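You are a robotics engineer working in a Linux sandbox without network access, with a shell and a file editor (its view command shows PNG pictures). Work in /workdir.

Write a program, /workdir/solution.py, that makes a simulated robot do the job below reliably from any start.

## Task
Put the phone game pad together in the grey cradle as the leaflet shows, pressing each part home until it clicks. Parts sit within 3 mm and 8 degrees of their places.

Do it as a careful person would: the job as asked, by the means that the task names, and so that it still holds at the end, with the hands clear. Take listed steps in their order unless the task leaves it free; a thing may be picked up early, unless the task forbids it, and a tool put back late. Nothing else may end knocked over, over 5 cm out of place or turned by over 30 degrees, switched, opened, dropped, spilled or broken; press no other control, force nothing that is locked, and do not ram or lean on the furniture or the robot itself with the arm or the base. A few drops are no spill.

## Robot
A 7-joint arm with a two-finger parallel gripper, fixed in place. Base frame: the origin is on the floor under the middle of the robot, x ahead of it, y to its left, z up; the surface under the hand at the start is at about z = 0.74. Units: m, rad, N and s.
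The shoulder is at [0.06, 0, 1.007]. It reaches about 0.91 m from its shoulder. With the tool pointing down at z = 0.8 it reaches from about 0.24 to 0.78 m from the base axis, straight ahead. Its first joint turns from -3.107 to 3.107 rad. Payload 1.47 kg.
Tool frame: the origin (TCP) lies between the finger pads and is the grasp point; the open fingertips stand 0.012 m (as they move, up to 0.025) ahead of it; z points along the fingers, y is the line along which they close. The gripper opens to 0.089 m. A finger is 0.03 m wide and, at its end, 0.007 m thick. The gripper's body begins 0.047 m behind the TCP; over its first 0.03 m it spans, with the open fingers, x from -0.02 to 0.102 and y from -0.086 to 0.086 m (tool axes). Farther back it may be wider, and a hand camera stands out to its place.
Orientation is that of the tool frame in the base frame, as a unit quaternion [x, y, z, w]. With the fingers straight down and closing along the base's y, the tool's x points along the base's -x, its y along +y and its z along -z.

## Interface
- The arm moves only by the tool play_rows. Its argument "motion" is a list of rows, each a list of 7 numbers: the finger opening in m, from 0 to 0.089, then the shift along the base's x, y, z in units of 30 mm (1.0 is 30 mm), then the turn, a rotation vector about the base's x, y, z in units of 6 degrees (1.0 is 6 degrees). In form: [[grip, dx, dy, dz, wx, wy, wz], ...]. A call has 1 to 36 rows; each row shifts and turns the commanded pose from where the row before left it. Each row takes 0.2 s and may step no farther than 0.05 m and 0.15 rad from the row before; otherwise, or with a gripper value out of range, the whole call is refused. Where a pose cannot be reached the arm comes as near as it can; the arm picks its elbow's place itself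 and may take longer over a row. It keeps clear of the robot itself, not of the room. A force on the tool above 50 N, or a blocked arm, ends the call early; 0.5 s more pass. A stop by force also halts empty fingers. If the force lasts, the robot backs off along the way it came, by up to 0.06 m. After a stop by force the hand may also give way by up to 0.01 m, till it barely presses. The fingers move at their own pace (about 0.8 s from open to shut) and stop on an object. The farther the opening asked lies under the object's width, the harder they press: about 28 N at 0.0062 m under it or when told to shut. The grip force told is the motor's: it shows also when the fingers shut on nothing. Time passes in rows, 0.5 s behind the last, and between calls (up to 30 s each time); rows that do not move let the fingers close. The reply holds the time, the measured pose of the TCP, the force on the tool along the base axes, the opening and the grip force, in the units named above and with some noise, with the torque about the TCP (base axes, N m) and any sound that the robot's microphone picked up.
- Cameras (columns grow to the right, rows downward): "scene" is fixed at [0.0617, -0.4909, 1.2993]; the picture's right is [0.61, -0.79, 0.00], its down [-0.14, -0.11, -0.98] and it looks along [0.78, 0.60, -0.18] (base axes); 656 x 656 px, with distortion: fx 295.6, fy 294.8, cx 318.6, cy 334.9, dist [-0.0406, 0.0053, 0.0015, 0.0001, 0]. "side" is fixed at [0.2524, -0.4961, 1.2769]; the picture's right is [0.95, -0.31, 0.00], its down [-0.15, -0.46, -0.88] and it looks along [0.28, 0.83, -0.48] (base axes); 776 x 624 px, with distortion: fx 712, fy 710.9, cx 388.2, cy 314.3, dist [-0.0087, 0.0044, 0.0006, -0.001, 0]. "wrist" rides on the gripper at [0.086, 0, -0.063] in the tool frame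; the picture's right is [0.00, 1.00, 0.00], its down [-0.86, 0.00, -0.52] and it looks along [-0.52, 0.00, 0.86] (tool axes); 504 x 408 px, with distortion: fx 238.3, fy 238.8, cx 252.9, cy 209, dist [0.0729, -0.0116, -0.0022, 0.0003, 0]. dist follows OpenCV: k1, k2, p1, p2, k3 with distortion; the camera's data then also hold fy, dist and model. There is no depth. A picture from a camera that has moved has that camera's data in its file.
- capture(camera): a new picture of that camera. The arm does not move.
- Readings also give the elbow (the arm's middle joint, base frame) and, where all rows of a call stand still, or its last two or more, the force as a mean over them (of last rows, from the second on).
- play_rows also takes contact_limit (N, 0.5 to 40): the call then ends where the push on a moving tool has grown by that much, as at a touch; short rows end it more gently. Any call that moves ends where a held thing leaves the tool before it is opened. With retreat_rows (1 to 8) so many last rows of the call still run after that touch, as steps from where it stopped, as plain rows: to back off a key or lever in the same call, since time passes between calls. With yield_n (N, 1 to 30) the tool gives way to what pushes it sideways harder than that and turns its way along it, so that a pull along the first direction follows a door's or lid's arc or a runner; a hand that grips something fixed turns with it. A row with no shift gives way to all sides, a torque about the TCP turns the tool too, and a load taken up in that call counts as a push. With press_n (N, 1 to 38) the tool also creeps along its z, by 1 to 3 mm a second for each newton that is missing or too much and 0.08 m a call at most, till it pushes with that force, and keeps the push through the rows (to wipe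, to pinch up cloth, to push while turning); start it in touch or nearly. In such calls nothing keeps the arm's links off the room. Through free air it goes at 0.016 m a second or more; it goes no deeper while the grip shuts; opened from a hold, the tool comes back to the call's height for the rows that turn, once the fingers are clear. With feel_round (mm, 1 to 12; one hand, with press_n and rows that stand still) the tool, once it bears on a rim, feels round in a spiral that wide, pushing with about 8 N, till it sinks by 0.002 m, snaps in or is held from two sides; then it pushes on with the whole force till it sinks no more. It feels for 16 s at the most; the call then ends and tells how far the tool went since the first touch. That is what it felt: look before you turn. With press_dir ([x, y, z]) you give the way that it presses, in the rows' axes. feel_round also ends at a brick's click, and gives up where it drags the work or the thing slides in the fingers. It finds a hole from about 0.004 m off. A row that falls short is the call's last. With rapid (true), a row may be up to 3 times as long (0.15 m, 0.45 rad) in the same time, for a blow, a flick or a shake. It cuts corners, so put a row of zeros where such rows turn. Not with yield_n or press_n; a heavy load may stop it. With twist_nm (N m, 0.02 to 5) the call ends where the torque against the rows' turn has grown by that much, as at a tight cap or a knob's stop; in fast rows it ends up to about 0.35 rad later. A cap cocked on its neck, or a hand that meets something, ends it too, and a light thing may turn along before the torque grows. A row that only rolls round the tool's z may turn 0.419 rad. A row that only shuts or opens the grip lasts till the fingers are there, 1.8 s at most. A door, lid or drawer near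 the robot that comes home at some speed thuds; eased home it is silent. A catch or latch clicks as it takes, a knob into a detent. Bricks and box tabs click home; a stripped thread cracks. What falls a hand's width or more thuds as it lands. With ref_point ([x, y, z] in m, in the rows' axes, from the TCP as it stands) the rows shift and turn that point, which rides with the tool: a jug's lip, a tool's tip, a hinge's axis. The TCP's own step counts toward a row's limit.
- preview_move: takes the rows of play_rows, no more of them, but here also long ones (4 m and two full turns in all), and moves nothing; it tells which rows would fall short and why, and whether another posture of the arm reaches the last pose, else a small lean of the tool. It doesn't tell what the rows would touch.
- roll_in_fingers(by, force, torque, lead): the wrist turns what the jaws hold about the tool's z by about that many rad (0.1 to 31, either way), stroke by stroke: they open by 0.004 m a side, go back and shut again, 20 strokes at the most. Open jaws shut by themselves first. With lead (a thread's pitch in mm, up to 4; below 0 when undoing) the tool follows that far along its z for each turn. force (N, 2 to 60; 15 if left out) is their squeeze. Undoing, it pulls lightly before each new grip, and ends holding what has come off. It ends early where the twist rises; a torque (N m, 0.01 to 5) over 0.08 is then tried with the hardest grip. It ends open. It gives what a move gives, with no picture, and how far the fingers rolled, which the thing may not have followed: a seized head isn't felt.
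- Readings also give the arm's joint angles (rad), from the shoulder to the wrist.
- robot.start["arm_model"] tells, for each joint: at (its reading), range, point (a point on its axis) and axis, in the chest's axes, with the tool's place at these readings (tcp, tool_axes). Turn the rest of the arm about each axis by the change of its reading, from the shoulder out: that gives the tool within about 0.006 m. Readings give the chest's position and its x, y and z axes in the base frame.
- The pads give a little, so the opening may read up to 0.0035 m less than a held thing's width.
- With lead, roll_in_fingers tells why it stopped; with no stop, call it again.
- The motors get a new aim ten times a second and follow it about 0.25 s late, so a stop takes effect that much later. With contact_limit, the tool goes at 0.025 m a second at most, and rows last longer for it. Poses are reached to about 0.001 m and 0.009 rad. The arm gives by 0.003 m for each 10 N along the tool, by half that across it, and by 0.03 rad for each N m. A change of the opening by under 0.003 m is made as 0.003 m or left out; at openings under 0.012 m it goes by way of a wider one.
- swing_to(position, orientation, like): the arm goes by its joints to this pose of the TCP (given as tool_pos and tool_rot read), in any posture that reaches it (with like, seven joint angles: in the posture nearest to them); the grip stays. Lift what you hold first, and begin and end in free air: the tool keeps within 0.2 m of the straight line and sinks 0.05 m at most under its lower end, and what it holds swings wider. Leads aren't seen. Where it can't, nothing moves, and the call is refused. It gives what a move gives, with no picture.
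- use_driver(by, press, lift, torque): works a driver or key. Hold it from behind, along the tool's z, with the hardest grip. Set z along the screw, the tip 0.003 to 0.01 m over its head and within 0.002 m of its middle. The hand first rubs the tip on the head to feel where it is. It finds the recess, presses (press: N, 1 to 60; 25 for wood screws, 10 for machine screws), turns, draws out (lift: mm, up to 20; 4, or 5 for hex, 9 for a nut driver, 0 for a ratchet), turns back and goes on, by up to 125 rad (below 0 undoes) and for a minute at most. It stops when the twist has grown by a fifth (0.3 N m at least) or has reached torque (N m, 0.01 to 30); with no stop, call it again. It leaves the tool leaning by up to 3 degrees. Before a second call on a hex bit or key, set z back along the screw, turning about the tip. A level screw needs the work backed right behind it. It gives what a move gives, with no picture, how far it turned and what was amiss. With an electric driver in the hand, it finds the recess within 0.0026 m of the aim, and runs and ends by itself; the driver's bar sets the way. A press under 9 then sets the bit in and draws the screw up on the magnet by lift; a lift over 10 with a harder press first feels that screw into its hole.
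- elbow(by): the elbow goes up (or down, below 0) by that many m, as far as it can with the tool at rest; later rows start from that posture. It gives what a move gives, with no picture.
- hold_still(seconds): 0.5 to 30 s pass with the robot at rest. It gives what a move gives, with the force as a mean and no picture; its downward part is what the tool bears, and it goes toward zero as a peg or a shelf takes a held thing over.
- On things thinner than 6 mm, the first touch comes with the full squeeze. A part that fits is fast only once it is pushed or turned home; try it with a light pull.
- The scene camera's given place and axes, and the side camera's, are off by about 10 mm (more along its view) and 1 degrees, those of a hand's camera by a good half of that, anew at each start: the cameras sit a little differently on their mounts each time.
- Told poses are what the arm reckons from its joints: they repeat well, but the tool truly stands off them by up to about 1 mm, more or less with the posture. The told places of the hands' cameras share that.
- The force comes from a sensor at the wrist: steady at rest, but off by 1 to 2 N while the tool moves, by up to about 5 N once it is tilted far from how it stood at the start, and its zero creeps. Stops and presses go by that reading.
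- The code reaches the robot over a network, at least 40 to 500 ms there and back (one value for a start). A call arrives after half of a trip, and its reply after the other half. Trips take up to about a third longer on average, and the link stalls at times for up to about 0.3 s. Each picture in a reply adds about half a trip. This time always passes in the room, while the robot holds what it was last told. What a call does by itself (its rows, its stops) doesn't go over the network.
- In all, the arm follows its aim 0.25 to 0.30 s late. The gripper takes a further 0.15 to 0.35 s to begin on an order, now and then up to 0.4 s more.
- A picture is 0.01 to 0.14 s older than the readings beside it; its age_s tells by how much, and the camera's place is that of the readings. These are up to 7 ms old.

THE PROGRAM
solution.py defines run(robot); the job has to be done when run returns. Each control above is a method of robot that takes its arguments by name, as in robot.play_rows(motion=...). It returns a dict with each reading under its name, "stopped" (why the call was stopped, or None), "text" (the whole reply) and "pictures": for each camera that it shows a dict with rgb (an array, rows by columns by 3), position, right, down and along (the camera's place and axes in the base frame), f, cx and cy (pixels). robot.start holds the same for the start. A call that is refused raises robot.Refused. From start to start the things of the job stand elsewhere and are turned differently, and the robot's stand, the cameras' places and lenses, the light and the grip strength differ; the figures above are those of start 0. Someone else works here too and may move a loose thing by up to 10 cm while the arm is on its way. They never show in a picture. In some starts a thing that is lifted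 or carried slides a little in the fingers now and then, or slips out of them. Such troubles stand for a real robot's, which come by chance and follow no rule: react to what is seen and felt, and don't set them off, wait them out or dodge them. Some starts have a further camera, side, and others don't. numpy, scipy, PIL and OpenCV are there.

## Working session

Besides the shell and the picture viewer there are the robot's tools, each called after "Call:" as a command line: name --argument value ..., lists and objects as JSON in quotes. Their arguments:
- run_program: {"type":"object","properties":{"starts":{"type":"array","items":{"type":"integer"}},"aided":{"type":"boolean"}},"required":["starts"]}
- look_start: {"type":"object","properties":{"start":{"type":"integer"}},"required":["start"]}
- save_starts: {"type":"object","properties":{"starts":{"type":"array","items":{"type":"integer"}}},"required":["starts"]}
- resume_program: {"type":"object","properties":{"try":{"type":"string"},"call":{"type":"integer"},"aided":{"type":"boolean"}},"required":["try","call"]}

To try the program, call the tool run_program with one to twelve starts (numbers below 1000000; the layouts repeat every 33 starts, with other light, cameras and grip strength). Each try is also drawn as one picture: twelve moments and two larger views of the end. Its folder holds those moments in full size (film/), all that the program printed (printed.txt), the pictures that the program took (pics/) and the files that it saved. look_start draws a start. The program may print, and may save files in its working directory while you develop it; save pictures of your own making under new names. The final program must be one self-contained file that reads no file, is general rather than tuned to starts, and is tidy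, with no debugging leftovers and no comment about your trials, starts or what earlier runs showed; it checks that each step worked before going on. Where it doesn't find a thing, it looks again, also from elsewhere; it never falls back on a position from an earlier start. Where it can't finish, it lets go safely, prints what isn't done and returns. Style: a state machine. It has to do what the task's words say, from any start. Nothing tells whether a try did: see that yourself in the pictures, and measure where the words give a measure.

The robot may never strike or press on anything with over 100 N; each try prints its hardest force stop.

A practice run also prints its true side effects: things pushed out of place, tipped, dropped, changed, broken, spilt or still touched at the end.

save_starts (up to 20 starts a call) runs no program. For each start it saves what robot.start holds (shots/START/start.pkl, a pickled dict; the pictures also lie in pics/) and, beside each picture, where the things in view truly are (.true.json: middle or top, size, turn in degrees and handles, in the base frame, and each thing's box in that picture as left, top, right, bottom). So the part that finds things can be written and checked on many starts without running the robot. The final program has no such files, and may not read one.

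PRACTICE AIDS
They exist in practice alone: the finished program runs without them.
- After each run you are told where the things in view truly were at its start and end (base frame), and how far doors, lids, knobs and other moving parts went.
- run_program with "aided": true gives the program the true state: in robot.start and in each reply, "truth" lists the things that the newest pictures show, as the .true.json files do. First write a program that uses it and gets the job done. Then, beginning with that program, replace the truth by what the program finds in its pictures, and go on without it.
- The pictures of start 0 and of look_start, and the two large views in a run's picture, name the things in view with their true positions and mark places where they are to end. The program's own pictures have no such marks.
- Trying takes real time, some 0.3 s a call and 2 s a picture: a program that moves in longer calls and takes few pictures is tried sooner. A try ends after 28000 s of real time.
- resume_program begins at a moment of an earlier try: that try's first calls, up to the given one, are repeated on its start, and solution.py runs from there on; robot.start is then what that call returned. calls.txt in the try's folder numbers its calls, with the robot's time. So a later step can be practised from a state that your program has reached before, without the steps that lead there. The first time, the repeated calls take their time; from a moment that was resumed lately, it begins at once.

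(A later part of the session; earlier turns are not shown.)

Call:
run_program --starts '[200,207,229,198,202,206,217,225,212]' --aided true

```text
start 200: the program ran to its end; ended at 1169 s after 577 calls; force stops 0; side effects: none; picture: runs/024_start200/film.png
truly, at the start (base frame, m): pad shell middle [0.712, 0.123, 0.754], turned -93.0 degrees; pouch cell middle [0.59, -0.148, 0.756], turned -86.0 degrees; rumble motor middle [0.418, -0.15, 0.745], turned 34.0 degrees; rumble motor middle [0.406, 0.165, 0.745], turned 48.0 degrees; pad circuit board middle [0.714, 0.298, 0.754], turned -88.0 degrees; stick module middle [0.485, 0.039, 0.748], turned 67.0 degrees; stick module middle [0.63, 0.069, 0.748], turned -135.0 degrees; pad cover middle [0.731, -0.125, 0.753], turned 89.0 degrees; steering key middle [0.593, 0.312, 0.75], turned -61.0 degrees; red button middle [0.487, 0.208, 0.744], turned -134.0 degrees; orange button middle [0.526, 0.4, 0.75], turned -115.0 degrees; teal button middle [0.565, 0.474, 0.746], turned -7.0 degrees; purple button middle [0.46, 0.126, 0.746], turned 38.0 degrees; white button middle [0.466, 0.195, 0.746], turned -69.0 degrees; thumb cap middle [0.418, 0.26, 0.749], turned -162.0 degrees; thumb cap middle [0.409, 0.448, 0.749], turned -92.0 degrees
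truly, at the end (base frame, m): pad shell middle [0.55, 0.12, 0.762], turned -90.0 degrees; pouch cell middle [0.55, 0.12, 0.758], turned -90.0 degrees; rumble motor middle [0.55, 0.067, 0.76], turned 90.0 degrees; rumble motor middle [0.55, 0.173, 0.76], turned -90.0 degrees; pad circuit board middle [0.55, 0.12, 0.769], turned -91.0 degrees; stick module middle [0.54, 0.099, 0.777], turned 0.0 degrees; stick module middle [0.541, 0.141, 0.777], turned 0.0 degrees; pad cover middle [0.55, 0.12, 0.773], turned -90.0 degrees; steering key middle [0.551, 0.174, 0.784], turned -91.0 degrees; red button middle [0.557, 0.12, 0.783], turned 101.0 degrees; orange button middle [0.564, 0.074, 0.783], turned 52.0 degrees; teal button middle [0.564, 0.054, 0.783], turned 53.0 degrees; purple button middle [0.542, 0.058, 0.783], turned -127.0 degrees; white button middle [0.542, 0.078, 0.783], turned -24.0 degrees; thumb cap middle [0.54, 0.099, 0.788], turned -131.0 degrees; thumb cap middle [0.541, 0.141, 0.788], turned -122.0 degrees
seat (phone clip): it did not go in
press (phone clip): stopped in row 4: the held thing left the tool; the commanded pose is now the measured one
The game pad is put together.
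calls 577 t 1169 cpu 247 MB 374

start 207: the program ran to its end; ended at 1460 s after 633 calls; force stops 0; side effects: none; picture: runs/024_start207/film.png
truly, at the start (base frame, m): pad shell middle [0.7, 0.33, 0.754], turned -92.0 degrees; pouch cell middle [0.59, 0.052, 0.756], turned -86.0 degrees; rumble motor middle [0.451, 0.373, 0.745], turned 111.0 degrees; rumble motor middle [0.459, 0.095, 0.745], turned 46.0 degrees; pad circuit board middle [0.7, 0.505, 0.754], turned -87.0 degrees; stick module middle [0.616, 0.252, 0.748], turned 100.0 degrees; stick module middle [0.557, 0.163, 0.752], turned -137.0 degrees; pad cover middle [0.67, 0.08, 0.752], turned -86.0 degrees; steering key middle [0.612, 0.397, 0.746], turned 159.0 degrees; red button middle [0.496, -0.018, 0.745], turned -58.0 degrees; orange button middle [0.343, 0.461, 0.746], turned 29.0 degrees; teal button middle [0.405, 0.379, 0.746], turned -101.0 degrees; purple button middle [0.583, 0.561, 0.75], turned -111.0 degrees; white button middle [0.482, 0.606, 0.745], turned 86.0 degrees; thumb cap middle [0.55, 0.694, 0.749], turned -104.0 degrees; thumb cap middle [0.499, 0.501, 0.753], turned 10.0 degrees
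truly, at the end (base frame, m): pad shell middle [0.55, 0.32, 0.762], turned -90.0 degrees; pouch cell middle [0.55, 0.32, 0.758], turned -90.0 degrees; rumble motor middle [0.55, 0.267, 0.76], turned 90.0 degrees; rumble motor middle [0.55, 0.373, 0.76], turned -89.0 degrees; pad circuit board middle [0.55, 0.32, 0.769], turned -91.0 degrees; stick module middle [0.541, 0.299, 0.777], turned 179.0 degrees; stick module middle [0.541, 0.341, 0.777], turned -91.0 degrees; pad cover middle [0.55, 0.32, 0.773], turned -90.0 degrees; steering key middle [0.552, 0.374, 0.784], turned 90.0 degrees; red button middle [0.557, 0.32, 0.783], turned 16.0 degrees; orange button middle [0.564, 0.274, 0.783], turned 44.0 degrees; teal button middle [0.564, 0.254, 0.783], turned -79.0 degrees; purple button middle [0.542, 0.258, 0.783], turned 115.0 degrees; white button middle [0.542, 0.278, 0.783], turned -174.0 degrees; thumb cap middle [0.541, 0.299, 0.788], turned -89.0 degrees; thumb cap middle [0.541, 0.341, 0.788], turned -64.0 degrees
locate (motor): it is not where it was expected
pick (board): the arm fell short
seat (cover): it did not go in
pick (white button): the fingers met something
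The game pad is put together.
calls 633 t 1460 cpu 345 MB 406

start 229: the program ran to its end; ended at 1317 s after 613 calls; force stops 0; side effects: none; picture: runs/024_start229/film.png
truly, at the start (base frame, m): pad shell middle [0.711, 0.076, 0.754], turned -71.0 degrees; pouch cell middle [0.59, -0.148, 0.756], turned -86.0 degrees; rumble motor middle [0.463, 0.047, 0.745], turned 150.0 degrees; rumble motor middle [0.465, 0.273, 0.748], turned -173.0 degrees; pad circuit board middle [0.7, 0.305, 0.754], turned -87.0 degrees; stick module middle [0.362, -0.176, 0.748], turned 8.0 degrees; stick module middle [0.782, -0.123, 0.748], turned 21.0 degrees; pad cover middle [0.692, -0.096, 0.753], turned 88.0 degrees; steering key middle [0.511, 0.4, 0.75], turned -155.0 degrees; red button middle [0.335, 0.06, 0.745], turned 0.0 degrees; orange button middle [0.542, 0.23, 0.746], turned 85.0 degrees; teal button middle [0.411, 0.343, 0.745], turned 76.0 degrees; purple button middle [0.637, 0.463, 0.746], turned -152.0 degrees; white button middle [0.615, 0.527, 0.746], turned -45.0 degrees; thumb cap middle [0.366, 0.364, 0.749], turned -146.0 degrees; thumb cap middle [0.617, 0.067, 0.749], turned -86.0 degrees
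truly, at the end (base frame, m): pad shell middle [0.55, 0.121, 0.762], turned -90.0 degrees; pouch cell middle [0.55, 0.121, 0.758], turned -90.0 degrees; rumble motor middle [0.55, 0.068, 0.76], turned -90.0 degrees; rumble motor middle [0.55, 0.174, 0.76], turned 90.0 degrees; pad circuit board middle [0.55, 0.121, 0.769], turned -90.0 degrees; stick module middle [0.541, 0.099, 0.777], turned 180.0 degrees; stick module middle [0.541, 0.141, 0.777], turned -90.0 degrees; pad cover middle [0.55, 0.121, 0.773], turned -90.0 degrees; steering key middle [0.552, 0.175, 0.784], turned 180.0 degrees; red button middle [0.557, 0.121, 0.783], turned 90.0 degrees; orange button middle [0.564, 0.075, 0.783], turned 84.0 degrees; teal button middle [0.564, 0.055, 0.783], turned 139.0 degrees; purple button middle [0.542, 0.058, 0.783], turned 73.0 degrees; white button middle [0.542, 0.078, 0.783], turned -164.0 degrees; thumb cap middle [0.541, 0.141, 0.788], turned -131.0 degrees; thumb cap middle [0.541, 0.099, 0.788], turned -176.0 degrees
locate (white button): it is not where it was expected
seat (phone clip): it did not go in
The game pad is put together.
calls 613 t 1317 cpu 249 MB 434

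start 198: the program ran to its end; ended at 1202 s after 567 calls; force stops 0; side effects: none; picture: runs/024_start198/film.png
truly, at the start (base frame, m): pad shell middle [0.678, 0.286, 0.754], turned 87.0 degrees; pouch cell middle [0.59, 0.052, 0.756], turned -86.0 degrees; rumble motor middle [0.425, 0.212, 0.745], turned -9.0 degrees; rumble motor middle [0.426, 0.04, 0.745], turned -25.0 degrees; pad circuit board middle [0.711, 0.525, 0.754], turned -88.0 degrees; stick module middle [0.452, 0.361, 0.748], turned 13.0 degrees; stick module middle [0.349, 0.145, 0.748], turned -126.0 degrees; pad cover middle [0.694, 0.048, 0.753], turned -113.0 degrees; steering key middle [0.447, 0.599, 0.746], turned 159.0 degrees; red button middle [0.473, -0.02, 0.745], turned 127.0 degrees; orange button middle [0.561, 0.689, 0.746], turned 7.0 degrees; teal button middle [0.611, 0.402, 0.746], turned 5.0 degrees; purple button middle [0.408, 0.587, 0.746], turned 55.0 degrees; white button middle [0.39, 0.259, 0.746], turned -93.0 degrees; thumb cap middle [0.613, 0.642, 0.749], turned 27.0 degrees; thumb cap middle [0.405, 0.484, 0.749], turned 47.0 degrees
truly, at the end (base frame, m): pad shell middle [0.55, 0.32, 0.762], turned -90.0 degrees; pouch cell middle [0.55, 0.32, 0.758], turned -90.0 degrees; rumble motor middle [0.55, 0.373, 0.76], turned -90.0 degrees; rumble motor middle [0.55, 0.267, 0.76], turned 90.0 degrees; pad circuit board middle [0.55, 0.32, 0.769], turned -91.0 degrees; stick module middle [0.54, 0.299, 0.777], turned -1.0 degrees; stick module middle [0.541, 0.341, 0.777], turned -91.0 degrees; pad cover middle [0.55, 0.32, 0.773], turned -90.0 degrees; steering key middle [0.552, 0.374, 0.784], turned -91.0 degrees; red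 button middle [0.557, 0.32, 0.783], turned 142.0 degrees; orange button middle [0.563, 0.274, 0.783], turned 6.0 degrees; teal button middle [0.563, 0.254, 0.783], turned -84.0 degrees; purple button middle [0.541, 0.258, 0.783], turned 146.0 degrees; white button middle [0.541, 0.278, 0.783], turned -124.0 degrees; thumb cap middle [0.541, 0.341, 0.788], turned 41.0 degrees; thumb cap middle [0.54, 0.299, 0.788], turned -13.0 degrees
locate (motor): it is not where it was expected
The game pad is put together.
calls 567 t 1202 cpu 305 MB 398

start 202: the program ran to its end; ended at 1189 s after 570 calls; force stops 0; side effects: none; picture: runs/024_start202/film.png
truly, at the start (base frame, m): pad shell middle [0.714, 0.239, 0.754], turned 79.0 degrees; pouch cell middle [0.621, -0.026, 0.756], turned -89.0 degrees; rumble motor middle [0.455, 0.255, 0.745], turned -20.0 degrees; rumble motor middle [0.468, -0.06, 0.745], turned 169.0 degrees; pad circuit board middle [0.741, 0.441, 0.754], turned -84.0 degrees; stick module middle [0.502, 0.243, 0.748], turned -3.0 degrees; stick module middle [0.605, 0.082, 0.752], turned 66.0 degrees; pad cover middle [0.75, -0.05, 0.753], turned 81.0 degrees; steering key middle [0.491, 0.328, 0.746], turned -109.0 degrees; red button middle [0.542, 0.25, 0.745], turned 31.0 degrees; orange button middle [0.397, 0.474, 0.746], turned -48.0 degrees; teal button middle [0.538, 0.293, 0.746], turned -26.0 degrees; purple button middle [0.648, 0.323, 0.746], turned 131.0 degrees; white button middle [0.505, 0.163, 0.746], turned 94.0 degrees; thumb cap middle [0.651, 0.598, 0.749], turned 142.0 degrees; thumb cap middle [0.391, 0.382, 0.749], turned -114.0 degrees
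truly, at the end (base frame, m): pad shell middle [0.6, 0.22, 0.762], turned -90.0 degrees; pouch cell middle [0.6, 0.22, 0.758], turned -90.0 degrees; rumble motor middle [0.599, 0.273, 0.76], turned -90.0 degrees; rumble motor middle [0.6, 0.167, 0.76], turned -90.0 degrees; pad circuit board middle [0.6, 0.22, 0.769], turned -91.0 degrees; stick module middle [0.591, 0.241, 0.777], turned -90.0 degrees; stick module middle [0.59, 0.199, 0.777], turned 90.0 degrees; pad cover middle [0.6, 0.22, 0.773], turned -90.0 degrees; steering key middle [0.602, 0.274, 0.784], turned 180.0 degrees; red button middle [0.607, 0.22, 0.783], turned 121.0 degrees; orange button middle [0.613, 0.174, 0.783], turned -124.0 degrees; teal button middle [0.613, 0.154, 0.783], turned 65.0 degrees; purple button middle [0.591, 0.158, 0.783], turned -18.0 degrees; white button middle [0.591, 0.178, 0.783], turned -176.0 degrees; thumb cap middle [0.591, 0.241, 0.788], turned -79.0 degrees; thumb cap middle [0.59, 0.199, 0.788], turned 141.0 degrees
carry (thumb cap): stopped in row 9: the held thing left the tool; the commanded pose is now the measured one
The game pad is put together.
calls 570 t 1189 cpu 263 MB 440

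start 206: the program ran to its end; ended at 1294 s after 579 calls; force stops 0; side effects: none; picture: runs/024_start206/film.png
truly, at the start (base frame, m): pad shell middle [0.387, 0.29, 0.75], turned -61.0 degrees; pouch cell middle [0.59, 0.002, 0.756], turned -86.0 degrees; rumble motor middle [0.599, 0.392, 0.747], turned 1.0 degrees; rumble motor middle [0.368, 0.167, 0.745], turned -67.0 degrees; pad circuit board middle [0.693, 0.472, 0.754], turned -86.0 degrees; stick module middle [0.486, 0.217, 0.748], turned -163.0 degrees; stick module middle [0.453, 0.117, 0.748], turned -169.0 degrees; pad cover middle [0.717, -0.002, 0.753], turned 103.0 degrees; steering key middle [0.55, 0.59, 0.748], turned -175.0 degrees; red button middle [0.418, 0.18, 0.745], turned 10.0 degrees; orange button middle [0.473, 0.294, 0.746], turned 61.0 degrees; teal button middle [0.317, 0.441, 0.746], turned 49.0 degrees; purple button middle [0.615, 0.311, 0.746], turned 74.0 degrees; white button middle [0.331, 0.576, 0.746], turned 122.0 degrees; thumb cap middle [0.38, 0.449, 0.749], turned -65.0 degrees; thumb cap middle [0.56, 0.45, 0.753], turned 39.0 degrees
truly, at the end (base frame, m): pad shell middle [0.55, 0.27, 0.762], turned -90.0 degrees; pouch cell middle [0.55, 0.27, 0.758], turned 90.0 degrees; rumble motor middle [0.55, 0.323, 0.76], turned 90.0 degrees; rumble motor middle [0.55, 0.217, 0.76], turned -90.0 degrees; pad circuit board middle [0.55, 0.27, 0.769], turned -90.0 degrees; stick module middle [0.541, 0.291, 0.777], turned 179.0 degrees; stick module middle [0.541, 0.249, 0.777], turned 89.0 degrees; pad cover middle [0.55, 0.27, 0.773], turned -90.0 degrees; steering key middle [0.552, 0.324, 0.784], turned -90.0 degrees; red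 button middle [0.557, 0.27, 0.783], turned 115.0 degrees; orange button middle [0.564, 0.224, 0.783], turned -44.0 degrees; teal button middle [0.564, 0.204, 0.783], turned 108.0 degrees; purple button middle [0.542, 0.208, 0.783], turned 74.0 degrees; white button middle [0.542, 0.228, 0.783], turned 33.0 degrees; thumb cap middle [0.541, 0.249, 0.788], turned -6.0 degrees; thumb cap middle [0.541, 0.291, 0.788], turned -21.0 degrees
pick (stick module): the fingers did not close on it
locate (stick module): it is not where it was expected
The game pad is put together.
calls 579 t 1294 cpu 288 MB 410

start 217: the program ran to its end; ended at 1614 s after 741 calls; force stops 0; side effects: none; picture: runs/024_start217/film.png
truly, at the start (base frame, m): pad shell middle [0.7, -0.07, 0.754], turned -92.0 degrees; pouch cell middle [0.578, -0.367, 0.756], turned -87.0 degrees; rumble motor middle [0.539, -0.249, 0.749], turned -165.0 degrees; rumble motor middle [0.588, -0.453, 0.745], turned -125.0 degrees; pad circuit board middle [0.7, 0.105, 0.754], turned -87.0 degrees; stick module middle [0.779, -0.378, 0.748], turned -45.0 degrees; stick module middle [0.39, -0.363, 0.748], turned 165.0 degrees; pad cover middle [0.7, -0.258, 0.753], turned -88.0 degrees; steering key middle [0.616, 0.155, 0.75], turned 60.0 degrees; red button middle [0.496, 0.001, 0.745], turned -169.0 degrees; orange button middle [0.408, -0.056, 0.746], turned -34.0 degrees; teal button middle [0.424, 0.144, 0.746], turned -46.0 degrees; purple button middle [0.538, -0.193, 0.746], turned -25.0 degrees; white button middle [0.488, -0.158, 0.746], turned -78.0 degrees; thumb cap middle [0.437, -0.189, 0.749], turned -27.0 degrees; thumb cap middle [0.703, 0.276, 0.749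], turned 58.0 degrees
truly, at the end (base frame, m): pad shell middle [0.55, -0.079, 0.762], turned -90.0 degrees; pouch cell middle [0.55, -0.079, 0.758], turned -90.0 degrees; rumble motor middle [0.55, -0.026, 0.76], turned 90.0 degrees; rumble motor middle [0.55, -0.132, 0.76], turned -90.0 degrees; pad circuit board middle [0.55, -0.079, 0.769], turned -90.0 degrees; stick module middle [0.541, -0.058, 0.777], turned 90.0 degrees; stick module middle [0.541, -0.1, 0.777], turned -180.0 degrees; pad cover middle [0.55, -0.079, 0.773], turned -90.0 degrees; steering key middle [0.552, -0.025, 0.784], turned 92.0 degrees; red button middle [0.557, -0.079, 0.783], turned 102.0 degrees; orange button middle [0.564, -0.125, 0.783], turned 85.0 degrees; teal button middle [0.564, -0.145, 0.783], turned 149.0 degrees; purple button middle [0.542, -0.141, 0.783], turned -25.0 degrees; white button middle [0.542, -0.121, 0.783], turned -167.0 degrees; thumb cap middle [0.541, -0.058, 0.788], turned -72.0 degrees; thumb cap middle [0.541, -0.1, 0.788], turned 103.0 degrees
carry (motor): stopped in row 12: the held thing left the tool; the commanded pose is now the measured one
set_down (motor): it has not got to its seat
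The game pad is put together.
calls 741 t 1614 cpu 389 MB 414

start 225: the program ran to its end; ended at 1184 s after 550 calls; force stops 0; side effects: none; picture: runs/024_start225/film.png
truly, at the start (base frame, m): pad shell middle [0.684, 0.262, 0.754], turned 178.0 degrees; pouch cell middle [0.492, -0.048, 0.756], turned -115.0 degrees; rumble motor middle [0.521, 0.003, 0.749], turned -3.0 degrees; rumble motor middle [0.391, 0.305, 0.745], turned 120.0 degrees; pad circuit board middle [0.7, 0.455, 0.754], turned -87.0 degrees; stick module middle [0.776, -0.053, 0.748], turned -176.0 degrees; stick module middle [0.621, 0.182, 0.748], turned -25.0 degrees; pad cover middle [0.7, 0.092, 0.753], turned -88.0 degrees; steering key middle [0.484, 0.328, 0.746], turned 162.0 degrees; red button middle [0.544, 0.069, 0.749], turned 16.0 degrees; orange button middle [0.487, 0.482, 0.75], turned 7.0 degrees; teal button middle [0.389, 0.629, 0.746], turned -89.0 degrees; purple button middle [0.545, 0.151, 0.746], turned -102.0 degrees; white button middle [0.638, 0.598, 0.746], turned -12.0 degrees; thumb cap middle [0.577, 0.556, 0.749], turned 45.0 degrees; thumb cap middle [0.589, 0.645, 0.749], turned -16.0 degrees
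truly, at the end (base frame, m): pad shell middle [0.55, 0.27, 0.762], turned -90.0 degrees; pouch cell middle [0.55, 0.27, 0.758], turned 90.0 degrees; rumble motor middle [0.55, 0.217, 0.76], turned 90.0 degrees; rumble motor middle [0.549, 0.323, 0.76], turned -89.0 degrees; pad circuit board middle [0.55, 0.27, 0.769], turned -90.0 degrees; stick module middle [0.541, 0.291, 0.777], turned -90.0 degrees; stick module middle [0.541, 0.249, 0.777], turned -90.0 degrees; pad cover middle [0.55, 0.27, 0.773], turned -90.0 degrees; steering key middle [0.552, 0.324, 0.784], turned 90.0 degrees; red button middle [0.557, 0.27, 0.783], turned 122.0 degrees; orange button middle [0.563, 0.224, 0.783], turned -25.0 degrees; teal button middle [0.563, 0.204, 0.783], turned 106.0 degrees; purple button middle [0.541, 0.208, 0.783], turned -27.0 degrees; white button middle [0.541, 0.228, 0.783], turned 63.0 degrees; thumb cap middle [0.541, 0.291, 0.788], turned -91.0 degrees; thumb cap middle [0.541, 0.249, 0.788], turned -150.0 degrees
stand_up (phone clip): it did not go in
The game pad is put together.
calls 550 t 1184 cpu 239 MB 376

start 212: the program ran to its end; ended at 1229 s after 528 calls; force stops 0; side effects: none; picture: runs/024_start212/film.png
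truly, at the start (base frame, m): pad shell middle [0.695, 0.225, 0.754], turned 75.0 degrees; pouch cell middle [0.59, -0.048, 0.756], turned -86.0 degrees; rumble motor middle [0.485, -0.01, 0.748], turned -73.0 degrees; rumble motor middle [0.603, 0.334, 0.749], turned -15.0 degrees; pad circuit board middle [0.706, 0.388, 0.754], turned -86.0 degrees; stick module middle [0.464, 0.294, 0.748], turned 14.0 degrees; stick module middle [0.41, 0.104, 0.748], turned -136.0 degrees; pad cover middle [0.712, 0.025, 0.753], turned -87.0 degrees; steering key middle [0.521, 0.437, 0.75], turned 105.0 degrees; red button middle [0.698, -0.126, 0.745], turned -35.0 degrees; orange button middle [0.384, 0.243, 0.746], turned 39.0 degrees; teal button middle [0.575, 0.609, 0.746], turned -167.0 degrees; purple button middle [0.403, 0.174, 0.746], turned -88.0 degrees; white button middle [0.47, 0.149, 0.746], turned -12.0 degrees; thumb cap middle [0.424, 0.475, 0.749], turned 12.0 degrees; thumb cap middle [0.547, 0.363, 0.753], turned 71.0 degrees
truly, at the end (base frame, m): pad shell middle [0.55, 0.22, 0.762], turned -90.0 degrees; pouch cell middle [0.55, 0.22, 0.758], turned 90.0 degrees; rumble motor middle [0.55, 0.167, 0.76], turned 90.0 degrees; rumble motor middle [0.55, 0.273, 0.76], turned -90.0 degrees; pad circuit board middle [0.55, 0.22, 0.769], turned -90.0 degrees; stick module middle [0.541, 0.241, 0.777], turned 0.0 degrees; stick module middle [0.541, 0.199, 0.777], turned 0.0 degrees; pad cover middle [0.55, 0.22, 0.773], turned -90.0 degrees; steering key middle [0.552, 0.274, 0.784], turned 90.0 degrees; red button middle [0.557, 0.22, 0.783], turned -5.0 degrees; orange button middle [0.564, 0.174, 0.783], turned 9.0 degrees; teal button middle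 [0.564, 0.154, 0.783], turned 43.0 degrees; purple button middle [0.542, 0.158, 0.783], turned -87.0 degrees; white button middle [0.542, 0.178, 0.783], turned -11.0 degrees; thumb cap middle [0.541, 0.241, 0.788], turned -18.0 degrees; thumb cap middle [0.541, 0.199, 0.788], turned 72.0 degrees
seat (thumb cap): it did not go in
seat (thumb cap): it did not go in
The game pad is put together.
calls 528 t 1229 cpu 230 MB 381
```

```bash
cd /workdir; for d in runs/024_*; do echo $d snaps $(grep -c " snap" $d/trace.txt) pops $(grep -c " pop" $d/trace.txt) other $(grep -oE " (thud|crack|click|knock)[a-z ]*$" $d/trace.txt | sort | uniq -c | tr '\n' ' '); done; cat tr.sh; grep -n "phone clip" runs/024_start200/trace.txt | head -30
```

```text
runs/024_start198 snaps 16 pops 0 other
runs/024_start200 snaps 16 pops 0 other
runs/024_start202 snaps 16 pops 0 other
runs/024_start206 snaps 16 pops 0 other
runs/024_start207 snaps 16 pops 0 other
runs/024_start212 snaps 16 pops 0 other
runs/024_start217 snaps 17 pops 1 other
runs/024_start225 snaps 17 pops 1 other
runs/024_start229 snaps 16 pops 0 other
#!/bin/bash
# compact trace: tr.sh RUN [from] [to]
cat /workdir/runs/$1*/trace.txt | awk -v a=${2:-0} -v b=${3:-99999} '{n=substr($1,2)+0; if(n>=a&&n<=b)print}' | grep -v "clip holder\|{}  F\|'contact_limit': 8}  F [^]]*] w [0-9.]* *$\|'contact_limit': 4}  F [^]]*] w [0-9.]* *$\|{} \[.*w [0-9.]* *$" | sed "s/stopped in row \([0-9]*\): lim was asked.*the r[ow]*/LIM/; s/ t[0-9]*\]/]/; s/{'press_n': /p/; s/, 'yield_n': [0-9.]*}//; s/{'contact_limit': \([0-9]\)}/c\1/; s/, 'feel_round': /feel/; s/\['\([a-z ]*\)'\]/\1/; s/  */ /g; s/\[ /[/g" | awk '/^\[[0-9]*\] [A-Z]/{printf "\n%s",$0;next}{sub(/^\[[0-9]*\]/,"");printf " |%s",$0}' | sed 's/ w [0-9.]* */ /g' | cut -c1-${W:-420}; echo
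15:[60 t129]     find phone clip 0.72 [400.9 -39.3  14.4] y-103.5 t90.0
449:[502 t1028] LOCATE 16 phone clip
452:[507 t1037] PICK 16 phone clip
453:[510 t1048]     fit ['phone clip'] [ 0.59  0.22 -0.  ] [ 0.  -0.  -0.3] 0.63
458:[514 t1054] CARRY 16 phone clip
459:[517 t1059]     fit ['phone clip'] [-0.32 -0.53  0.  ] [ 0.  -0.  -2.2] 0.88
460:[517 t1059]     fit ['phone clip'] [-0.05  0.36  0.21] [ 0.5  0.  -0. ] 0.93
463:[517 t1059] SEAT 16 phone clip
488:[540 t1098] RECOVER 16 phone clip
489:[540 t1098] CARRY 16 phone clip
490:[542 t1099]     fit ['phone clip'] [-0.23 -0.22  0.  ] [ 0.  -0.  -1.7] 0.81
491:[542 t1099]     fit ['phone clip'] [-0.05  1.    0.18] [2.1 0.1 0.2] 0.84
494:[542 t1099] SEAT 16 phone clip
509:[557 t1124] INSPECT 16 phone clip
511:[562 t1132] PRESS 16 phone clip
514:[563 t1135] RECOVER 16 phone clip
515:[563 t1135] LOCATE 16 phone clip
520:[568 t1143] PRESS 16 phone clip
528:[576 t1168] ADVANCE 16 phone clip
529:[576 t1168] FINISH 17 phone clip
```

```bash
cd /workdir && W=2500 ./tr.sh 024_start200 502 600; echo; W=1500 ./tr.sh 024_start229 540 700 | grep -A12 "phone clip" | tail -22
```

```text
[502] ADVANCE 15 thumb cap
[502] LOCATE 16 phone clip | refine [315.3 -18.4 14.4] y75.1 t90.0 1.37 | at [315.3 -18.4 14.4] y75.1 t90.0 plan home w30/38 l-57>33 [-0. 8.5 31.8] cpu5
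[507] PICK 16 phone clip | fit phone clip [0.59 0.22 -0. ] [0. -0. -0.3] 0.63
[514] CARRY 16 phone clip | fit phone clip [-0.32 -0.53 0. ] [0. -0. -2.2] 0.88 | fit phone clip [-0.05 0.36 0.21] [0.5 0. -0. ] 0.93 | fit cradle [0.01 0.31 -0. ] [-0. 0. 0.1] 0.71 | fit cover [0.5 -0.15 0. ] [-0. 0. 0.] 0.89
[517] SEAT 16 phone clip | c2 [0.5 -0.1 4. ] F [-0.3 -0.5 0.6] LIM  | p5 [0.5 0.1 3.6] F [-0. -1.8 6. ] | c2 [0.1 0.8 4.4] F [-0.5 -0.9 0.7] LIM  | p5 [-0.1 1.2 4.4] F [-0.6 -2.1 4.4] | c2 [0.7 -0.7 3.7] F [-0.6 -1. 1.4] LIM  | p5 [0.4 -0.7 3.4] F [-1.1 0.4 4.5] | c2 [0.4 2.2 5.2] F [-0.5 -0.2 0.9] LIM  | p5 [0.4 2.5 5.1] F [-0.2 -0.5 5. ] | c2 [-0.2 -2.6 5.1] F [-0.4 -0.8 2.1] LIM  | p5 [-0.3 -2.6 5.1] F [-0.8 -1.5 6.1] | c2 [0.1 3.9 5.1] F [-0.2 -0.8 0.8] LIM  | p5 [0.1 4.2 5. ] F [-0. -1.1 4.7] | c2 [0.3 -3.4 4.9] F [-0.3 -0.7 1.2] LIM  | p5 [0.4 -3.2 4.8] F [-0.1 -0.8 4.5] | p1 [0.1 -3.8 5. ] F [-0.4 -0.5 0.4] | !! Setback('it did not go in')
[540] RECOVER 16 phone clip
[540] CARRY 16 phone clip | fit phone clip [-0.23 -0.22 0. ] [0. -0. -1.7] 0.81 | fit phone clip [-0.05 1. 0.18] [2.1 0.1 0.2] 0.84 | fit cradle [0.07 0.33 -0. ] [-0. 0. 0.1] 0.7 | fit cover [0.42 0.35 -0. ] [-0. 0. 0.1] 0.9
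[542] SEAT 16 phone clip | c2 [0.6 0.8 5. ] F [-0.1 -0.2 0.7] LIM  | p5 [0.4 0.7 4.9] F [-0.1 -1.1 6.7] | c2 [-0.5 0.7 4.9] F [-0.3 -0.4 1. ] LIM  | p5 [-0.5 0.9 4.7] F [-0. -0.2 3.8] | c2 [0.3 -0.9 3.6] F [-0.6 -0.5 0.6] LIM  | p5 [0.3 -0.7 3.4] F [-0. -0.6 4. ] | p10 [0.4 -0.9 3.3] F [-0.4 0. 9.1] | p16 [0.3 -0.5 3.1] F [-0.6 -1.9 14.5] | p24 [0.4 0.6 2.4] F [0.4 1. 23. ] | p1 [0.4 -1.8 4.4] F [-0.2 -3.2 2.5] 
[557] INSPECT 16 phone clip | examine [-0.6 21.5 38.5] y0.0 t0.3 0.81
[562] PRESS 16 phone clip | {} [-6.5 -6.4 119.7] F [-0.7 -0.4 0.2] stopped in row 4: the held thing left the tool; the commanded pose is  | !! Setback('stopped in row 4: the held thing left the tool; the commanded pose is now the measured one')
[563] RECOVER 16 phone clip
[563] LOCATE 16 phone clip | examine [-0.3 21.6 37.7] y1.5 t0.4 0.76 | refine [-33.6 18. 55.9] y90.1 t90.0 0.34 | examine [-35.3 18.2 56.9] y90.1 t90.7 0.37 | at [-0.3 21.6 37.7] y1.5 t0.4 plan home w30/38 l-57>33 [-0. 8.5 31.8] cpu9
[568] PRESS 16 phone clip | c2 [-0.3 -5.2 113.5] F [-1. -0.6 1.3] LIM  | p4} [-0.5 -4.7 113.4] F [-1. -1.5 4.1] | p10 [-0.8 -4.3 113. ] F [-0.2 -2.1 9.7] | p16 [-1.2 -3.4 113. ] F [-0.3 -3.2 16.8] | p24 [-0.7 -3.7 111.8] F [0.6 -3.5 23.3] snap | p1 [0.7 -7.8 112.4] F [-1.3 -0.6 1.2] 
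[576] ADVANCE 16 phone clip
[576] FINISH 17 phone clip


[545] LOCATE 16 phone clip | refine [298.9 10.8 14.4] y83.2 t90.0 1.42 | at [298.9 10.8 14.4] y83.2 t90.0 plan home w30/38 l-57>33 [-0. 8.5 31.8] cpu7
[549] PICK 16 phone clip | fit phone clip [-0.01 0.33 0. ] [0. 0. -0.] 0.72
[556] CARRY 16 phone clip | fit phone clip [0.29 -0.25 0. ] [-0. -0. 2.5] 0.88 | fit phone clip [-0.06 1.66 0.7 ] [0.9 -0. 0.1] 0.86 | fit cradle [-0.23 0.21 -0. ] [-0. -0. 0.1] 0.69 | fit cover [0.38 -0.25 0. ] [-0. -0. 0.] 0.84
[559] SEAT 16 phone clip | c2 [0.1 0.2 4.1] F [0.7 -0.3 0.6] LIM  | p5 [0.1 0.5 3.7] F [0.7 -1. 4.5] | c2 [0.5 1.2 4.4] F [0.3 -0.2 0.8] LIM  | p5 [0.5 1.5 4.3] F [1.1 -1. 5.1] | c2 [-0.5 -1.1 4.4] F [0.8 -0. 0.9] LIM  | p5 [-0.7 -0.7 3.6] F [0.9 0.3 4.3] | c2 [-0.4 3.1 5. ] F [0.6 0.1 0.9] LIM  | p5 [-0.6 3.1 4.9] F [0.8 -0.8 3.6] | c2 [0.4 -3. 4.9] F [0.7 -0. 0.9] LIM  | p5 [0.5 -2.8 4.8] F [0.9 -0. 3.4] | c2 [-0.5 4.2 5. ] F [0.4 0.3 1.6] LIM  | p5 [-0.3 4.6 4.7] F [0.7 0.1 4.3] | c2 [0.3 -3.8 4.8] F [0.7 -0.1 0.9] LIM  | p5 [0.3 -3.6 4.7] F [0.9 -0.4 5.3] | p1 [0.4 -3.6 4.8] F [0.7 -0.2 1.4] | !! Setback('it did not go in')
[582] RECOVER 16 phone clip
[582] CARRY 16 phone clip | fit phone clip [0.1 -0.12 0. ] [-0. -0. 0.9] 0.89 | fit phone clip [0.01 0.49 -0.13] [-0.6 0. 0.1] 0.89 | fit cradle [0.04 0.56 0. ] [-0. -0. 0.1] 0.7 | fit cover [-0.02 0.45 0. ] [0. 0. -0.] 0.9
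[584] SEAT 16 phone clip | c2 [-0.1 0.6 4.7] F [0.5 -0.3 1.2] LIM  | p5 [-0.1 0.8 4.6] F [0.7 -0.8 4.7] | c2 [0.4 1. 5.1] F [0.8 0.2 1.2] LIM  | p5 [-0.2 1.9 4.9] F [1.5 -0.4 4.1] | c2 [0.3 -1.1 3.3] F [0.5 0.1 1.2] LIM  | p5 [0.3 -0.9 3.1] F [0.6 -1.3 5.9] | p10 [-0. -1.2 3.1] F [1.4 -1.4 9.9] | p16 [0.2 -0.9 2.9] F [0.4 -1.4 16.5] | p24 [-0.3 -0.5 2.7] F [1. -1. 23.] | p1 [0.4 -2.3 4.4] F [0.7 -1.2 0.7] 
[599] INSPECT 16 phone clip | examine [-0.9 21.6 38.4] y-0.1 t0.4 0.81
[603] PRESS 16 phone clip | c2 [-0.5 -6.2 113.5] F [0.5 0.2 1.4] LIM  | p4} [-0.6 -5.8 113.4] F [0.7 -0.6 4.5] | p10 [-0.5 -4.9 113.3] F [0.5 -1.6 9.7] | p16 [-1. -4.6 113.2] F [1. -2.8 15.5] | p24 [-0.6 -5. 112. ] F [1. -2.8 22.4] snap | p1 [0.2 -8.9 112.7] F [0.6 0.5 1.2] 
[612] ADVANCE 16 phone clip
[612] FINISH 17 phone clip
```

View /workdir/runs/024_start200/film.png

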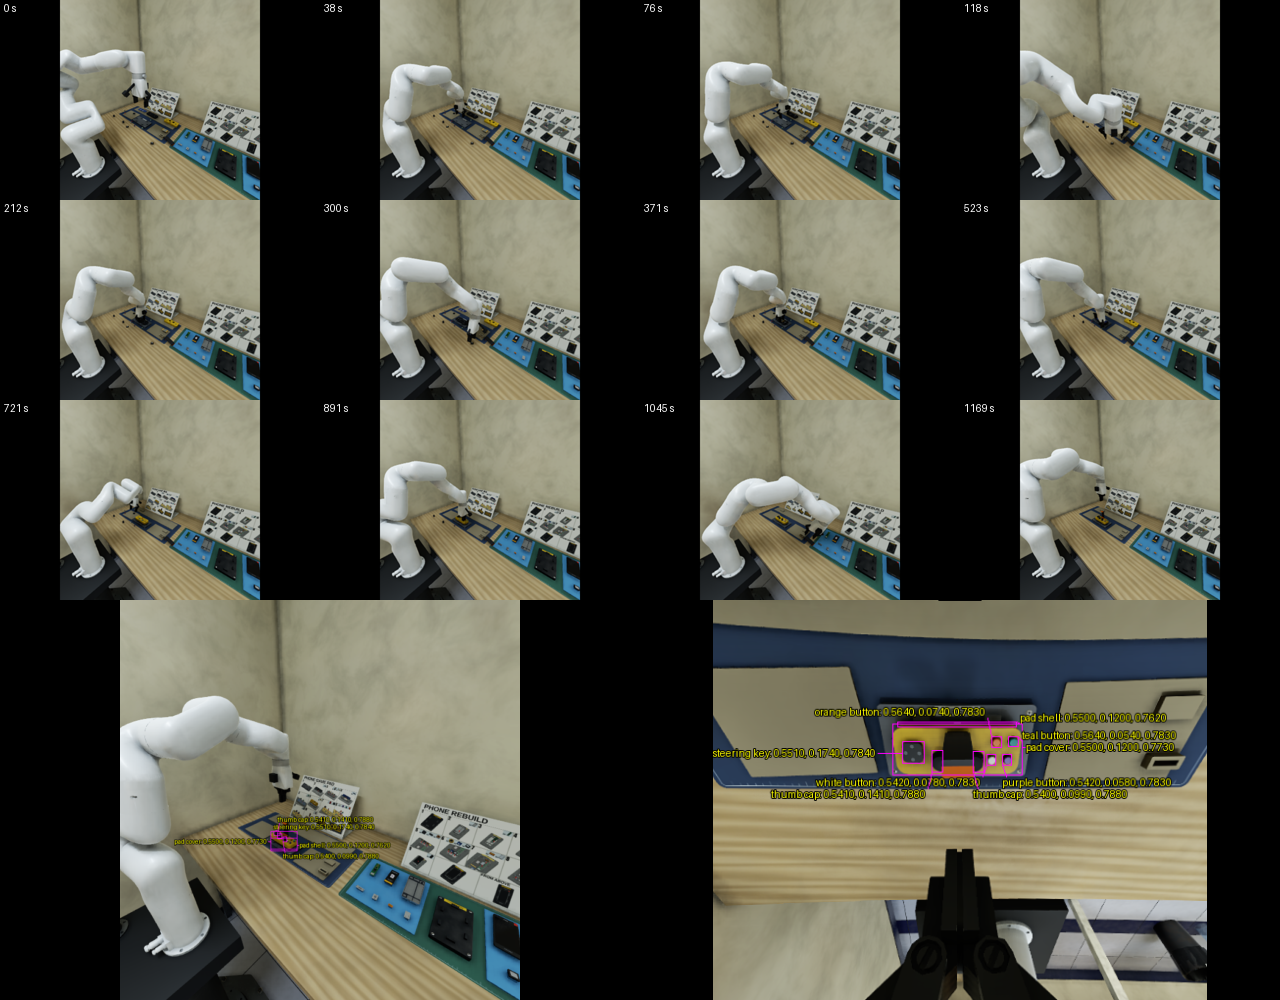

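```bash
cd /workdir && W=330 ./tr.sh 024_start217 75 330 | grep -v "SURVEY" | cut -c1-330; grep -n -B6 -A3 " pop" runs/024_start217/trace.txt | cut -c1-200
```

```text
 | fit shell [-0.16 -0.25 0. ] [0. 0. -0.] 0.5
[81] CARRY 0 shell | fit shell [-0.14 -0.24 0. ] [-0. -0. 0.2] 0.43 | fit shell [0.01 -0.22 0.02] [-0. 0.1 0.2] 0.47 | fit cradle [0.01 -0.16 0. ] [0. -0. -0.] 0.82
[84] SEAT 0 shell | c2 [0.2 0.7 5.3] F [-0.2 -0.3 0.1] LIM  | p5 [-0.1 -0.2 0.7] F [0.7 0.5 -0.8] | p1 [-0.3 -0.1 0.1] F [0.4 0.7 1.3] 
[90] INSPECT 0 shell | examine [0. -0.1 12.6] y0.0 t0.3 0.65 | refine [-0.2 -0.3 11.8] y0.2 t0.0 0.6 | examine [0. -0.1 12.6] y0.0 t0.2 0.65
[95] ADVANCE 0 shell
[95] LOCATE 1 motor | refine [169.2 -11.3 4. ] y105.0 t0.0 1.55 | at [169.2 -11.3 4. ] y105.0 t0.0 plan home w24/32 l25>25 [-11.1 -0. 9.9] cpu7
[100] PICK 1 motor | fit motor [-0.05 -0.39 -0. ] [-0. -0. 0.3] 0.99
[107] CARRY 1 motor | fit motor [-0.37 -0.17 -0. ] [0. 0. -0.6] 0.76 | fit motor [0.01 -0.16 -0.33] [0. 0. -0.3] 0.75 | fit cradle [-0.2 0.6 -0. ] [-0. 0. 0.] 0.89 | fit shell [-0.13 -0.08 -0. ] [-0. -0. 0.1] 0.33
[111] SEAT 1 motor | c2 [-0.5 0.8 1.4] F [0.7 -0.1 0.2] LIM  | p5 [-0.5 0.8 1.2] F [0.8 -1.3 5.5] | p10 [-0.4 0.5 1.1] F [0.5 -0.6 9.6] | p16 [-0.4 0.5 0.3] F [-0. -1.4 14.3] snap | p1 [-1. -0.7 1.2] F [0.6 1.3 0.5] pop
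[119] INSPECT 1 motor | examine [-53. -0.5 15.8] y1.2 t0.2 0.86
[124] PRESS 1 motor | c2 [-0.4 0.3 36.2] F [0.8 0.1 0.6] LIM  | p4} [-0.1 0.9 36.4] F [0.5 0.8 3.7] | p10 [0.2 1.3 36.2] F [0.7 -1.4 10.7] | p16 [-0.1 1. 34.7] F [-0.5 -2.4 14.6] snap | p1 [-0.1 -1.9 35.2] F [0.6 -0.3 0.3] 
[131] ADVANCE 1 motor
[131] LOCATE 2 motor | refine [373.3 36.6 0. ] y144.6 t0.0 1.63 | at [373.3 36.6 0. ] y144.6 t0.0 plan home w24/32 l-12>-12 [7.2 -0. 9.5] cpu7
[136] PICK 2 motor | fit motor [0.6 -0.01 0. ] [-0. -0. 0.5] 0.93
[142] CARRY 2 motor | !! Setback('stopped in row 12: the held thing left the tool; the commanded pose is now the measured one')
[143] RECOVER 2 motor
[170] LOCATE 2 motor | refine [223.2 -13.7 14.7] y-101.9 t180.0 1.52 | at [223.2 -13.7 14.7] y-101.9 t180.0 plan BENCH [215.4 -180. 11.9] y90.0 t90.0 w14/22 l25>-65 [-0. -3.9 3.5] cpu13
[177] PICK 2 motor | fit motor [-0.55 0.42 -0. ] [-0. -0. 1.2] 0.9
[183] CARRY 2 motor | fit motor [0.32 0.07 0. ] [0. 0. -0.4] 0.61 | fit motor [0.01 0.03 -0.78] [0. -0. -0.] 0.61
[189] SET_DOWN 2 motor | c2 F [1. 0.1 0.7] LIM 
[192] LOCATE 2 motor | refine [203.9 -181. 11.9] y91.1 t90.0 1.31 | at [203.9 -181. 11.9] y91.1 t90.0 plan BENCH [211.2 -180. 2.7] y-90.0 t13.0 w14/22 l12>-65 [0. 0.9 13.1] cpu11
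[196] PICK 2 motor | fit motor [-0.21 -0.04 -0. ] [-0. -0. 0.3] 0.41
[203] CARRY 2 motor | fit motor [0.35 0.09 0. ] [0. 0. -0.4] 0.19 | fit motor [0.01 0.28 -0.79] [0. 0. -0.3] 0.21
[209] SET_DOWN 2 motor | c2 F [0.8 -0.2 1.1] LIM 
[212] LOCATE 2 motor | refine [210.4 -179.9 10.7] y90.3 t180.0 1.52 | at [210.4 -179.9 10.7] y90.3 t180.0 plan BENCH [215.4 -180. 11.9] y-90.0 t90.0 w14/22 l25>-65 [-0. 3.9 3.5] cpu14
[216] PICK 2 motor | fit motor [-0.79 0.32 -0. ] [-0. -0. 0.1] 0.9
[223] CARRY 2 motor | fit motor [0.13 0.05 0. ] [-0. -0. 0.4] 0.7 | fit motor [0.01 0.02 -0.31] [-0. -0. 0.1] 0.7
[227] SET_DOWN 2 motor | c2 F [0.6 -0.4 0.9] LIM 
[230] LOCATE 2 motor | refine [204.2 -179.5 11.9] y91.9 t90.0 1.27 | at [204.2 -179.5 11.9] y91.9 t90.0 plan BENCH [212.3 -180. 5. ] y-90.0 t25.0 w14/22 l0>-65 [-0. 1.1 10.3] cpu11
[234] PICK 2 motor | fit motor [-0.73 -0.91 -0. ] [0. 0. -0.9] 0.42
[241] CARRY 2 motor | fit motor [-0.49 0. -0. ] [0. 0. -0.3] 0.24 | fit motor [-0.01 -0.05 0.71] [-0. -0. 0.1] 0.2
[247] SET_DOWN 2 motor | c2 F [0.9 -0.3 1. ] LIM 
[252] LOCATE 2 motor | refine [213.6 -180.6 10.7] y90.4 t180.0 1.6 | at [213.6 -180.6 10.7] y90.4 t180.0 plan BENCH [215.4 -180. 11.9] y90.0 t90.0 w14/22 l25>-65 [0. -3.9 3.5] cpu13
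[257] PICK 2 motor | fit motor [0.51 -0.29 0. ] [-0. -0. 0.3] 0.89
[264] CARRY 2 motor | fit motor [0.39 0.02 0. ] [0. 0. -0.3] 0.61 | fit motor [0.01 0.01 0.03] [0. -0. -0.1] 0.61
[268] SET_DOWN 2 motor | c2 F [1.2 -0.7 1. ] LIM 
[271] LOCATE 2 motor | refine [204.8 -182.2 11.9] y92.7 t90.0 1.3 | at [204.8 -182.2 11.9] y92.7 t90.0 plan BENCH [357.8 -180. 4.8] y90.0 t24.0 w14/22 l-33>33 [0. 3.4 5.2] cpu11
[275] PICK 2 motor | fit motor [0.28 0.69 0. ] [0. 0. -0.6] 0.93
[282] CARRY 2 motor | fit motor [0.61 0.01 0. ] [0. 0. -0.2] 0.91 | fit motor [-0.01 0.01 0.22] [0. -0. -0.] 0.9
[286] SET_DOWN 2 motor | c2 F [0.8 -0. -0.1] LIM 
[291] LOCATE 2 motor | refine [354.5 -179.9 10.7] y90.8 t180.0 1.49 | at [354.5 -179.9 10.7] y90.8 t180.0 plan BENCH [215.4 -180. 11.9] y-90.0 t90.0 w14/22 l25>-65 [-0. 3.9 3.5] cpu15
[295] PICK 2 motor | fit motor [-0.34 0.44 -0. ] [0. 0. -0.1] 0.95
[302] CARRY 2 motor | fit motor [0.63 0.07 0. ] [-0. -0. 0.5] 0.61 | fit motor [0.04 0.02 -0.34] [-0. 0. 0.1] 0.62
[306] SET_DOWN 2 motor | c2 F [1. -0.6 1.3] LIM 
[309] LOCATE 2 motor | refine [203.7 -180.7 11.9] y91.7 t90.0 1.33 | at [203.7 -180.7 11.9] y91.7 t90.0 plan BENCH [360. -215.3 11.9] y-180.0 t90.0 w11/19 l0>-0 [-0. 1.3 5.4] cpu13
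[313] PICK 2 motor | fit motor [0.24 -0.14 0. ] [0. 0. -1.4] 1.0
[319] CARRY 2 motor | fit motor [0.25 0.12 0. ] [0. 0. -0.5] 0.67 | fit motor [0.02 0.15 -0.25] [0. -0. -0.1] 0.71
[323] SET_DOWN 2 motor | c2 F [0.9 -0. 0.7] LIM 
[326] LOCATE 2 motor | refine [359.7 -205.3 11.9] y2.0 t90.0 1.58 | at [359.7 -205.3 11.9] y2.0 t90.0 plan BENCH [211.2 -180. 2.7] y-90.0 t13.0 w14/22 l12>-65 [-0. 0.9 13.1] cpu12
[330] PICK 2 motor

67-[111 t277] SEAT 1 motor
68-[112 t279]     {} [-0.3  0.5 19.9] F [ 0.8  0.1 -0.1] w 0.0239  
69-[113 t282]     {'contact_limit': 2} [-0.5  0.8  1.4] F [ 0.7 -0.1  0.2] w 0.0239 stopped in row 11: lim was asked; the commanded pose now lies on the r 
70-[114 t283]     {'press_n': 5, 'yield_n': 1.5} [-0.5  0.8  1.2] F [ 0.8 -1.3  5.5] w 0.0239  
71-[115 t285]     {'press_n': 10, 'yield_n': 1.5} [-0.4  0.5  1.1] F [ 0.5 -0.6  9.6] w 0.0239  
72-[116 t287]     {'press_n': 16, 'yield_n': 1.5} [-0.4  0.5  0.3] F [-0.  -1.4 14.3] w 0.0239  snap
73:[117 t289]     {'press_n': 1, 'yield_n': 1} [-1.  -0.7  1.2] F [0.6 1.3 0.5] w 0.0239  pop
74-[118 t290]     {} [-1.2 -0.1 33.5] F [0.7 0.3 0.1] w 0.0268  
75-[119 t291]     {} [-1.7 -1.4 67.5] F [ 0.9  0.2 -0.2] w 0.0268  
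76-[119 t291] INSPECT 1 motor
```

```bash
cd /workdir && grep -n -B8 -A3 " pop" runs/024_start225/trace.txt | cut -c1-200; W=900 ./tr.sh 024_start225 470 600 | grep "phone clip"
```

```text
251-[283 t663]     fit ['red button'] [ 0.01 -0.13  0.12] [ 0. -0.  0.] 0.84
252-[283 t663]     fit ['cradle'] [-0.04 -0.29  0.  ] [-0. -0. -0.] 0.87
253-[283 t663]     fit ['cover'] [-0.1  -0.09  0.  ] [-0. -0. -0.] 0.83
254-[283 t663] SEAT 8 red button
255-[284 t664]     {} [-0.2  0.3 19.3] F [ 0.7  0.2 -0.7] w 0.0088  
256-[285 t668]     {'contact_limit': 2} [-0.4  0.6  0.9] F [ 1.  -0.1 -0. ] w 0.0088 stopped in row 11: lim was asked; the commanded pose now lies on the r 
257-[286 t669]     {'press_n': 5, 'yield_n': 1.5} [-0.4  1.   0.7] F [ 1.8 -0.1  3.9] w 0.0088  
258-[287 t671]     {'press_n': 10, 'yield_n': 1.5} [ 0.   1.1 -0.1] F [ 1.4 -0.3  8.3] w 0.0088  snap
259:[288 t673]     {'press_n': 1, 'yield_n': 1} [ 0.6  0.  -0. ] F [ 0.6 -0.6  2.9] w 0.0088  pop
260-[289 t674]     {} [-0.2  0.2 29.9] F [0.6 0.7 2.6] w 0.0115  snap
261-[290 t676]     {} [-0.8 -0.2 64.2] F [ 0.8 -0.2 -0.6] w 0.012  
262-[290 t676] ADVANCE 8 red button
[473] PICK 16 phone clip | fit phone clip [-0.45 0.26 0. ] [0. 0. 0.1] 0.84
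[483] CARRY 16 phone clip | fit phone clip [0.33 0.19 -0. ] [0. 0. 3.1] 0.83 | fit phone clip [0.19 0.71 0.13] [-0.6 0.3 0.5] 0.77
[490] STAND_UP 16 phone clip | c2 [-0.1 0.1 12.1] F [0.1 0.6 -2. ] LIM  | p5 [-0.2 0.6 10.6] F [0.6 0.2 0.9] | p5 [-0.2 0.1 7.7] F [-0.4 1. 1.8] | p5 [0.1 0.4 7.3] F [-0.5 0.5 3.8] | c2 [0.4 0.5 12.2] F [-0.2 -0.2 -1.8] LIM  | p5 [0.6 0.7 8. ] F [0.7 0.1 2.5] | p5 [0.6 0.9 7.9] F [0.6 -0.7 5. ] | c2 [-0.6 -0.9 8. ] F [0.1 0.3 -1.3] LIM  | p5 [-0. -0.7 7.9] F [-0.3 0.8 2.3] | c2 [0.7 1.8 13.4] F [-0.1 -0. -1.3] LIM  | p5 [0.9 2.1 13.3] F [-0.5 0.6 2.7] | c2 [-1.1 -3.1 13.2] F [0.1 0.2 -1.6] LIM  | p5 [-1.1 -2.8 13.1] F [0.5 -0.7 5.3] | c2 [1.8 2. 13.4] F [0.2 0.1 -1.7] LIM  | p5 [1.9 2.5 13.3] F [0.8 0.2 2.4] | c2 [-2. -4. 13.5] F [-0. 0.1 -1.6] LIM  | p5 [-1.9 -3.1 13.2] F [0.8 0.2 3.1] | p1 [-1.8 -3.3 13.2] F [-0.3 0.4 1.2] | !! Setback('it did not go in')
[516] RECOVER 16 phone clip
[516] CARRY 16 phone clip | fit phone clip [0.13 -0.17 0. ] [0. 0. 1.3] 0.83 | fit phone clip [0.04 0.04 0.15] [-0. 0. 0.3] 0.84
[519] STAND_UP 16 phone clip | c2 [-0. 0.2 12.3] F [-0. -0. -1.3] LIM  | p5 [0.2 -0.6 9.4] F [0.2 0.8 -2.2] | p5 [0.3 0.2 -0.2] F [-0.3 -2.2 8.9] | p1 [-0.3 -1.2 0.2] F [0.2 -1. 1.8] 
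[526] LOCATE 16 phone clip | examine [298. -124.9 4.2] y-28.6 t0.1 0.89 | at [298. -124.9 4.2] y-28.6 t0.1 plan home w30/38 l0>0 [-0. 0. 77.9] cpu5
[531] PICK 16 phone clip | fit phone clip [-0.02 0.01 0. ] [-0. -0. -0.1] 0.9
[538] CARRY 16 phone clip | fit phone clip [0.07 0.11 -0. ] [0. 0. 0.4] 0.94 | fit phone clip [-0. -0.03 0.57] [-0.6 0. 0. ] 0.9 | fit cradle [-0.01 -0.08 0. ] [0. 0. 0.1] 0.81 | fit cover [-0.08 -0.24 0. ] [-0. -0. -0.1] 0.94
[541] SEAT 16 phone clip | c2 [0.1 -0.1 1.1] F [0.5 -0.1 -0.2] LIM  | p5 [-0.3 0.9 1.1] F [1.2 -1.1 5.8] | p10 [-0.3 1.1 1. ] F [1. -1.8 10.1] | p16 [-0.7 1.6 0. ] F [1.7 -0.8 14.1] snap | p1 [0.7 -0. -0.1] F [-1.1 1.3 1.5] 
[549] ADVANCE 16 phone clip
[549] FINISH 17 phone clip
```

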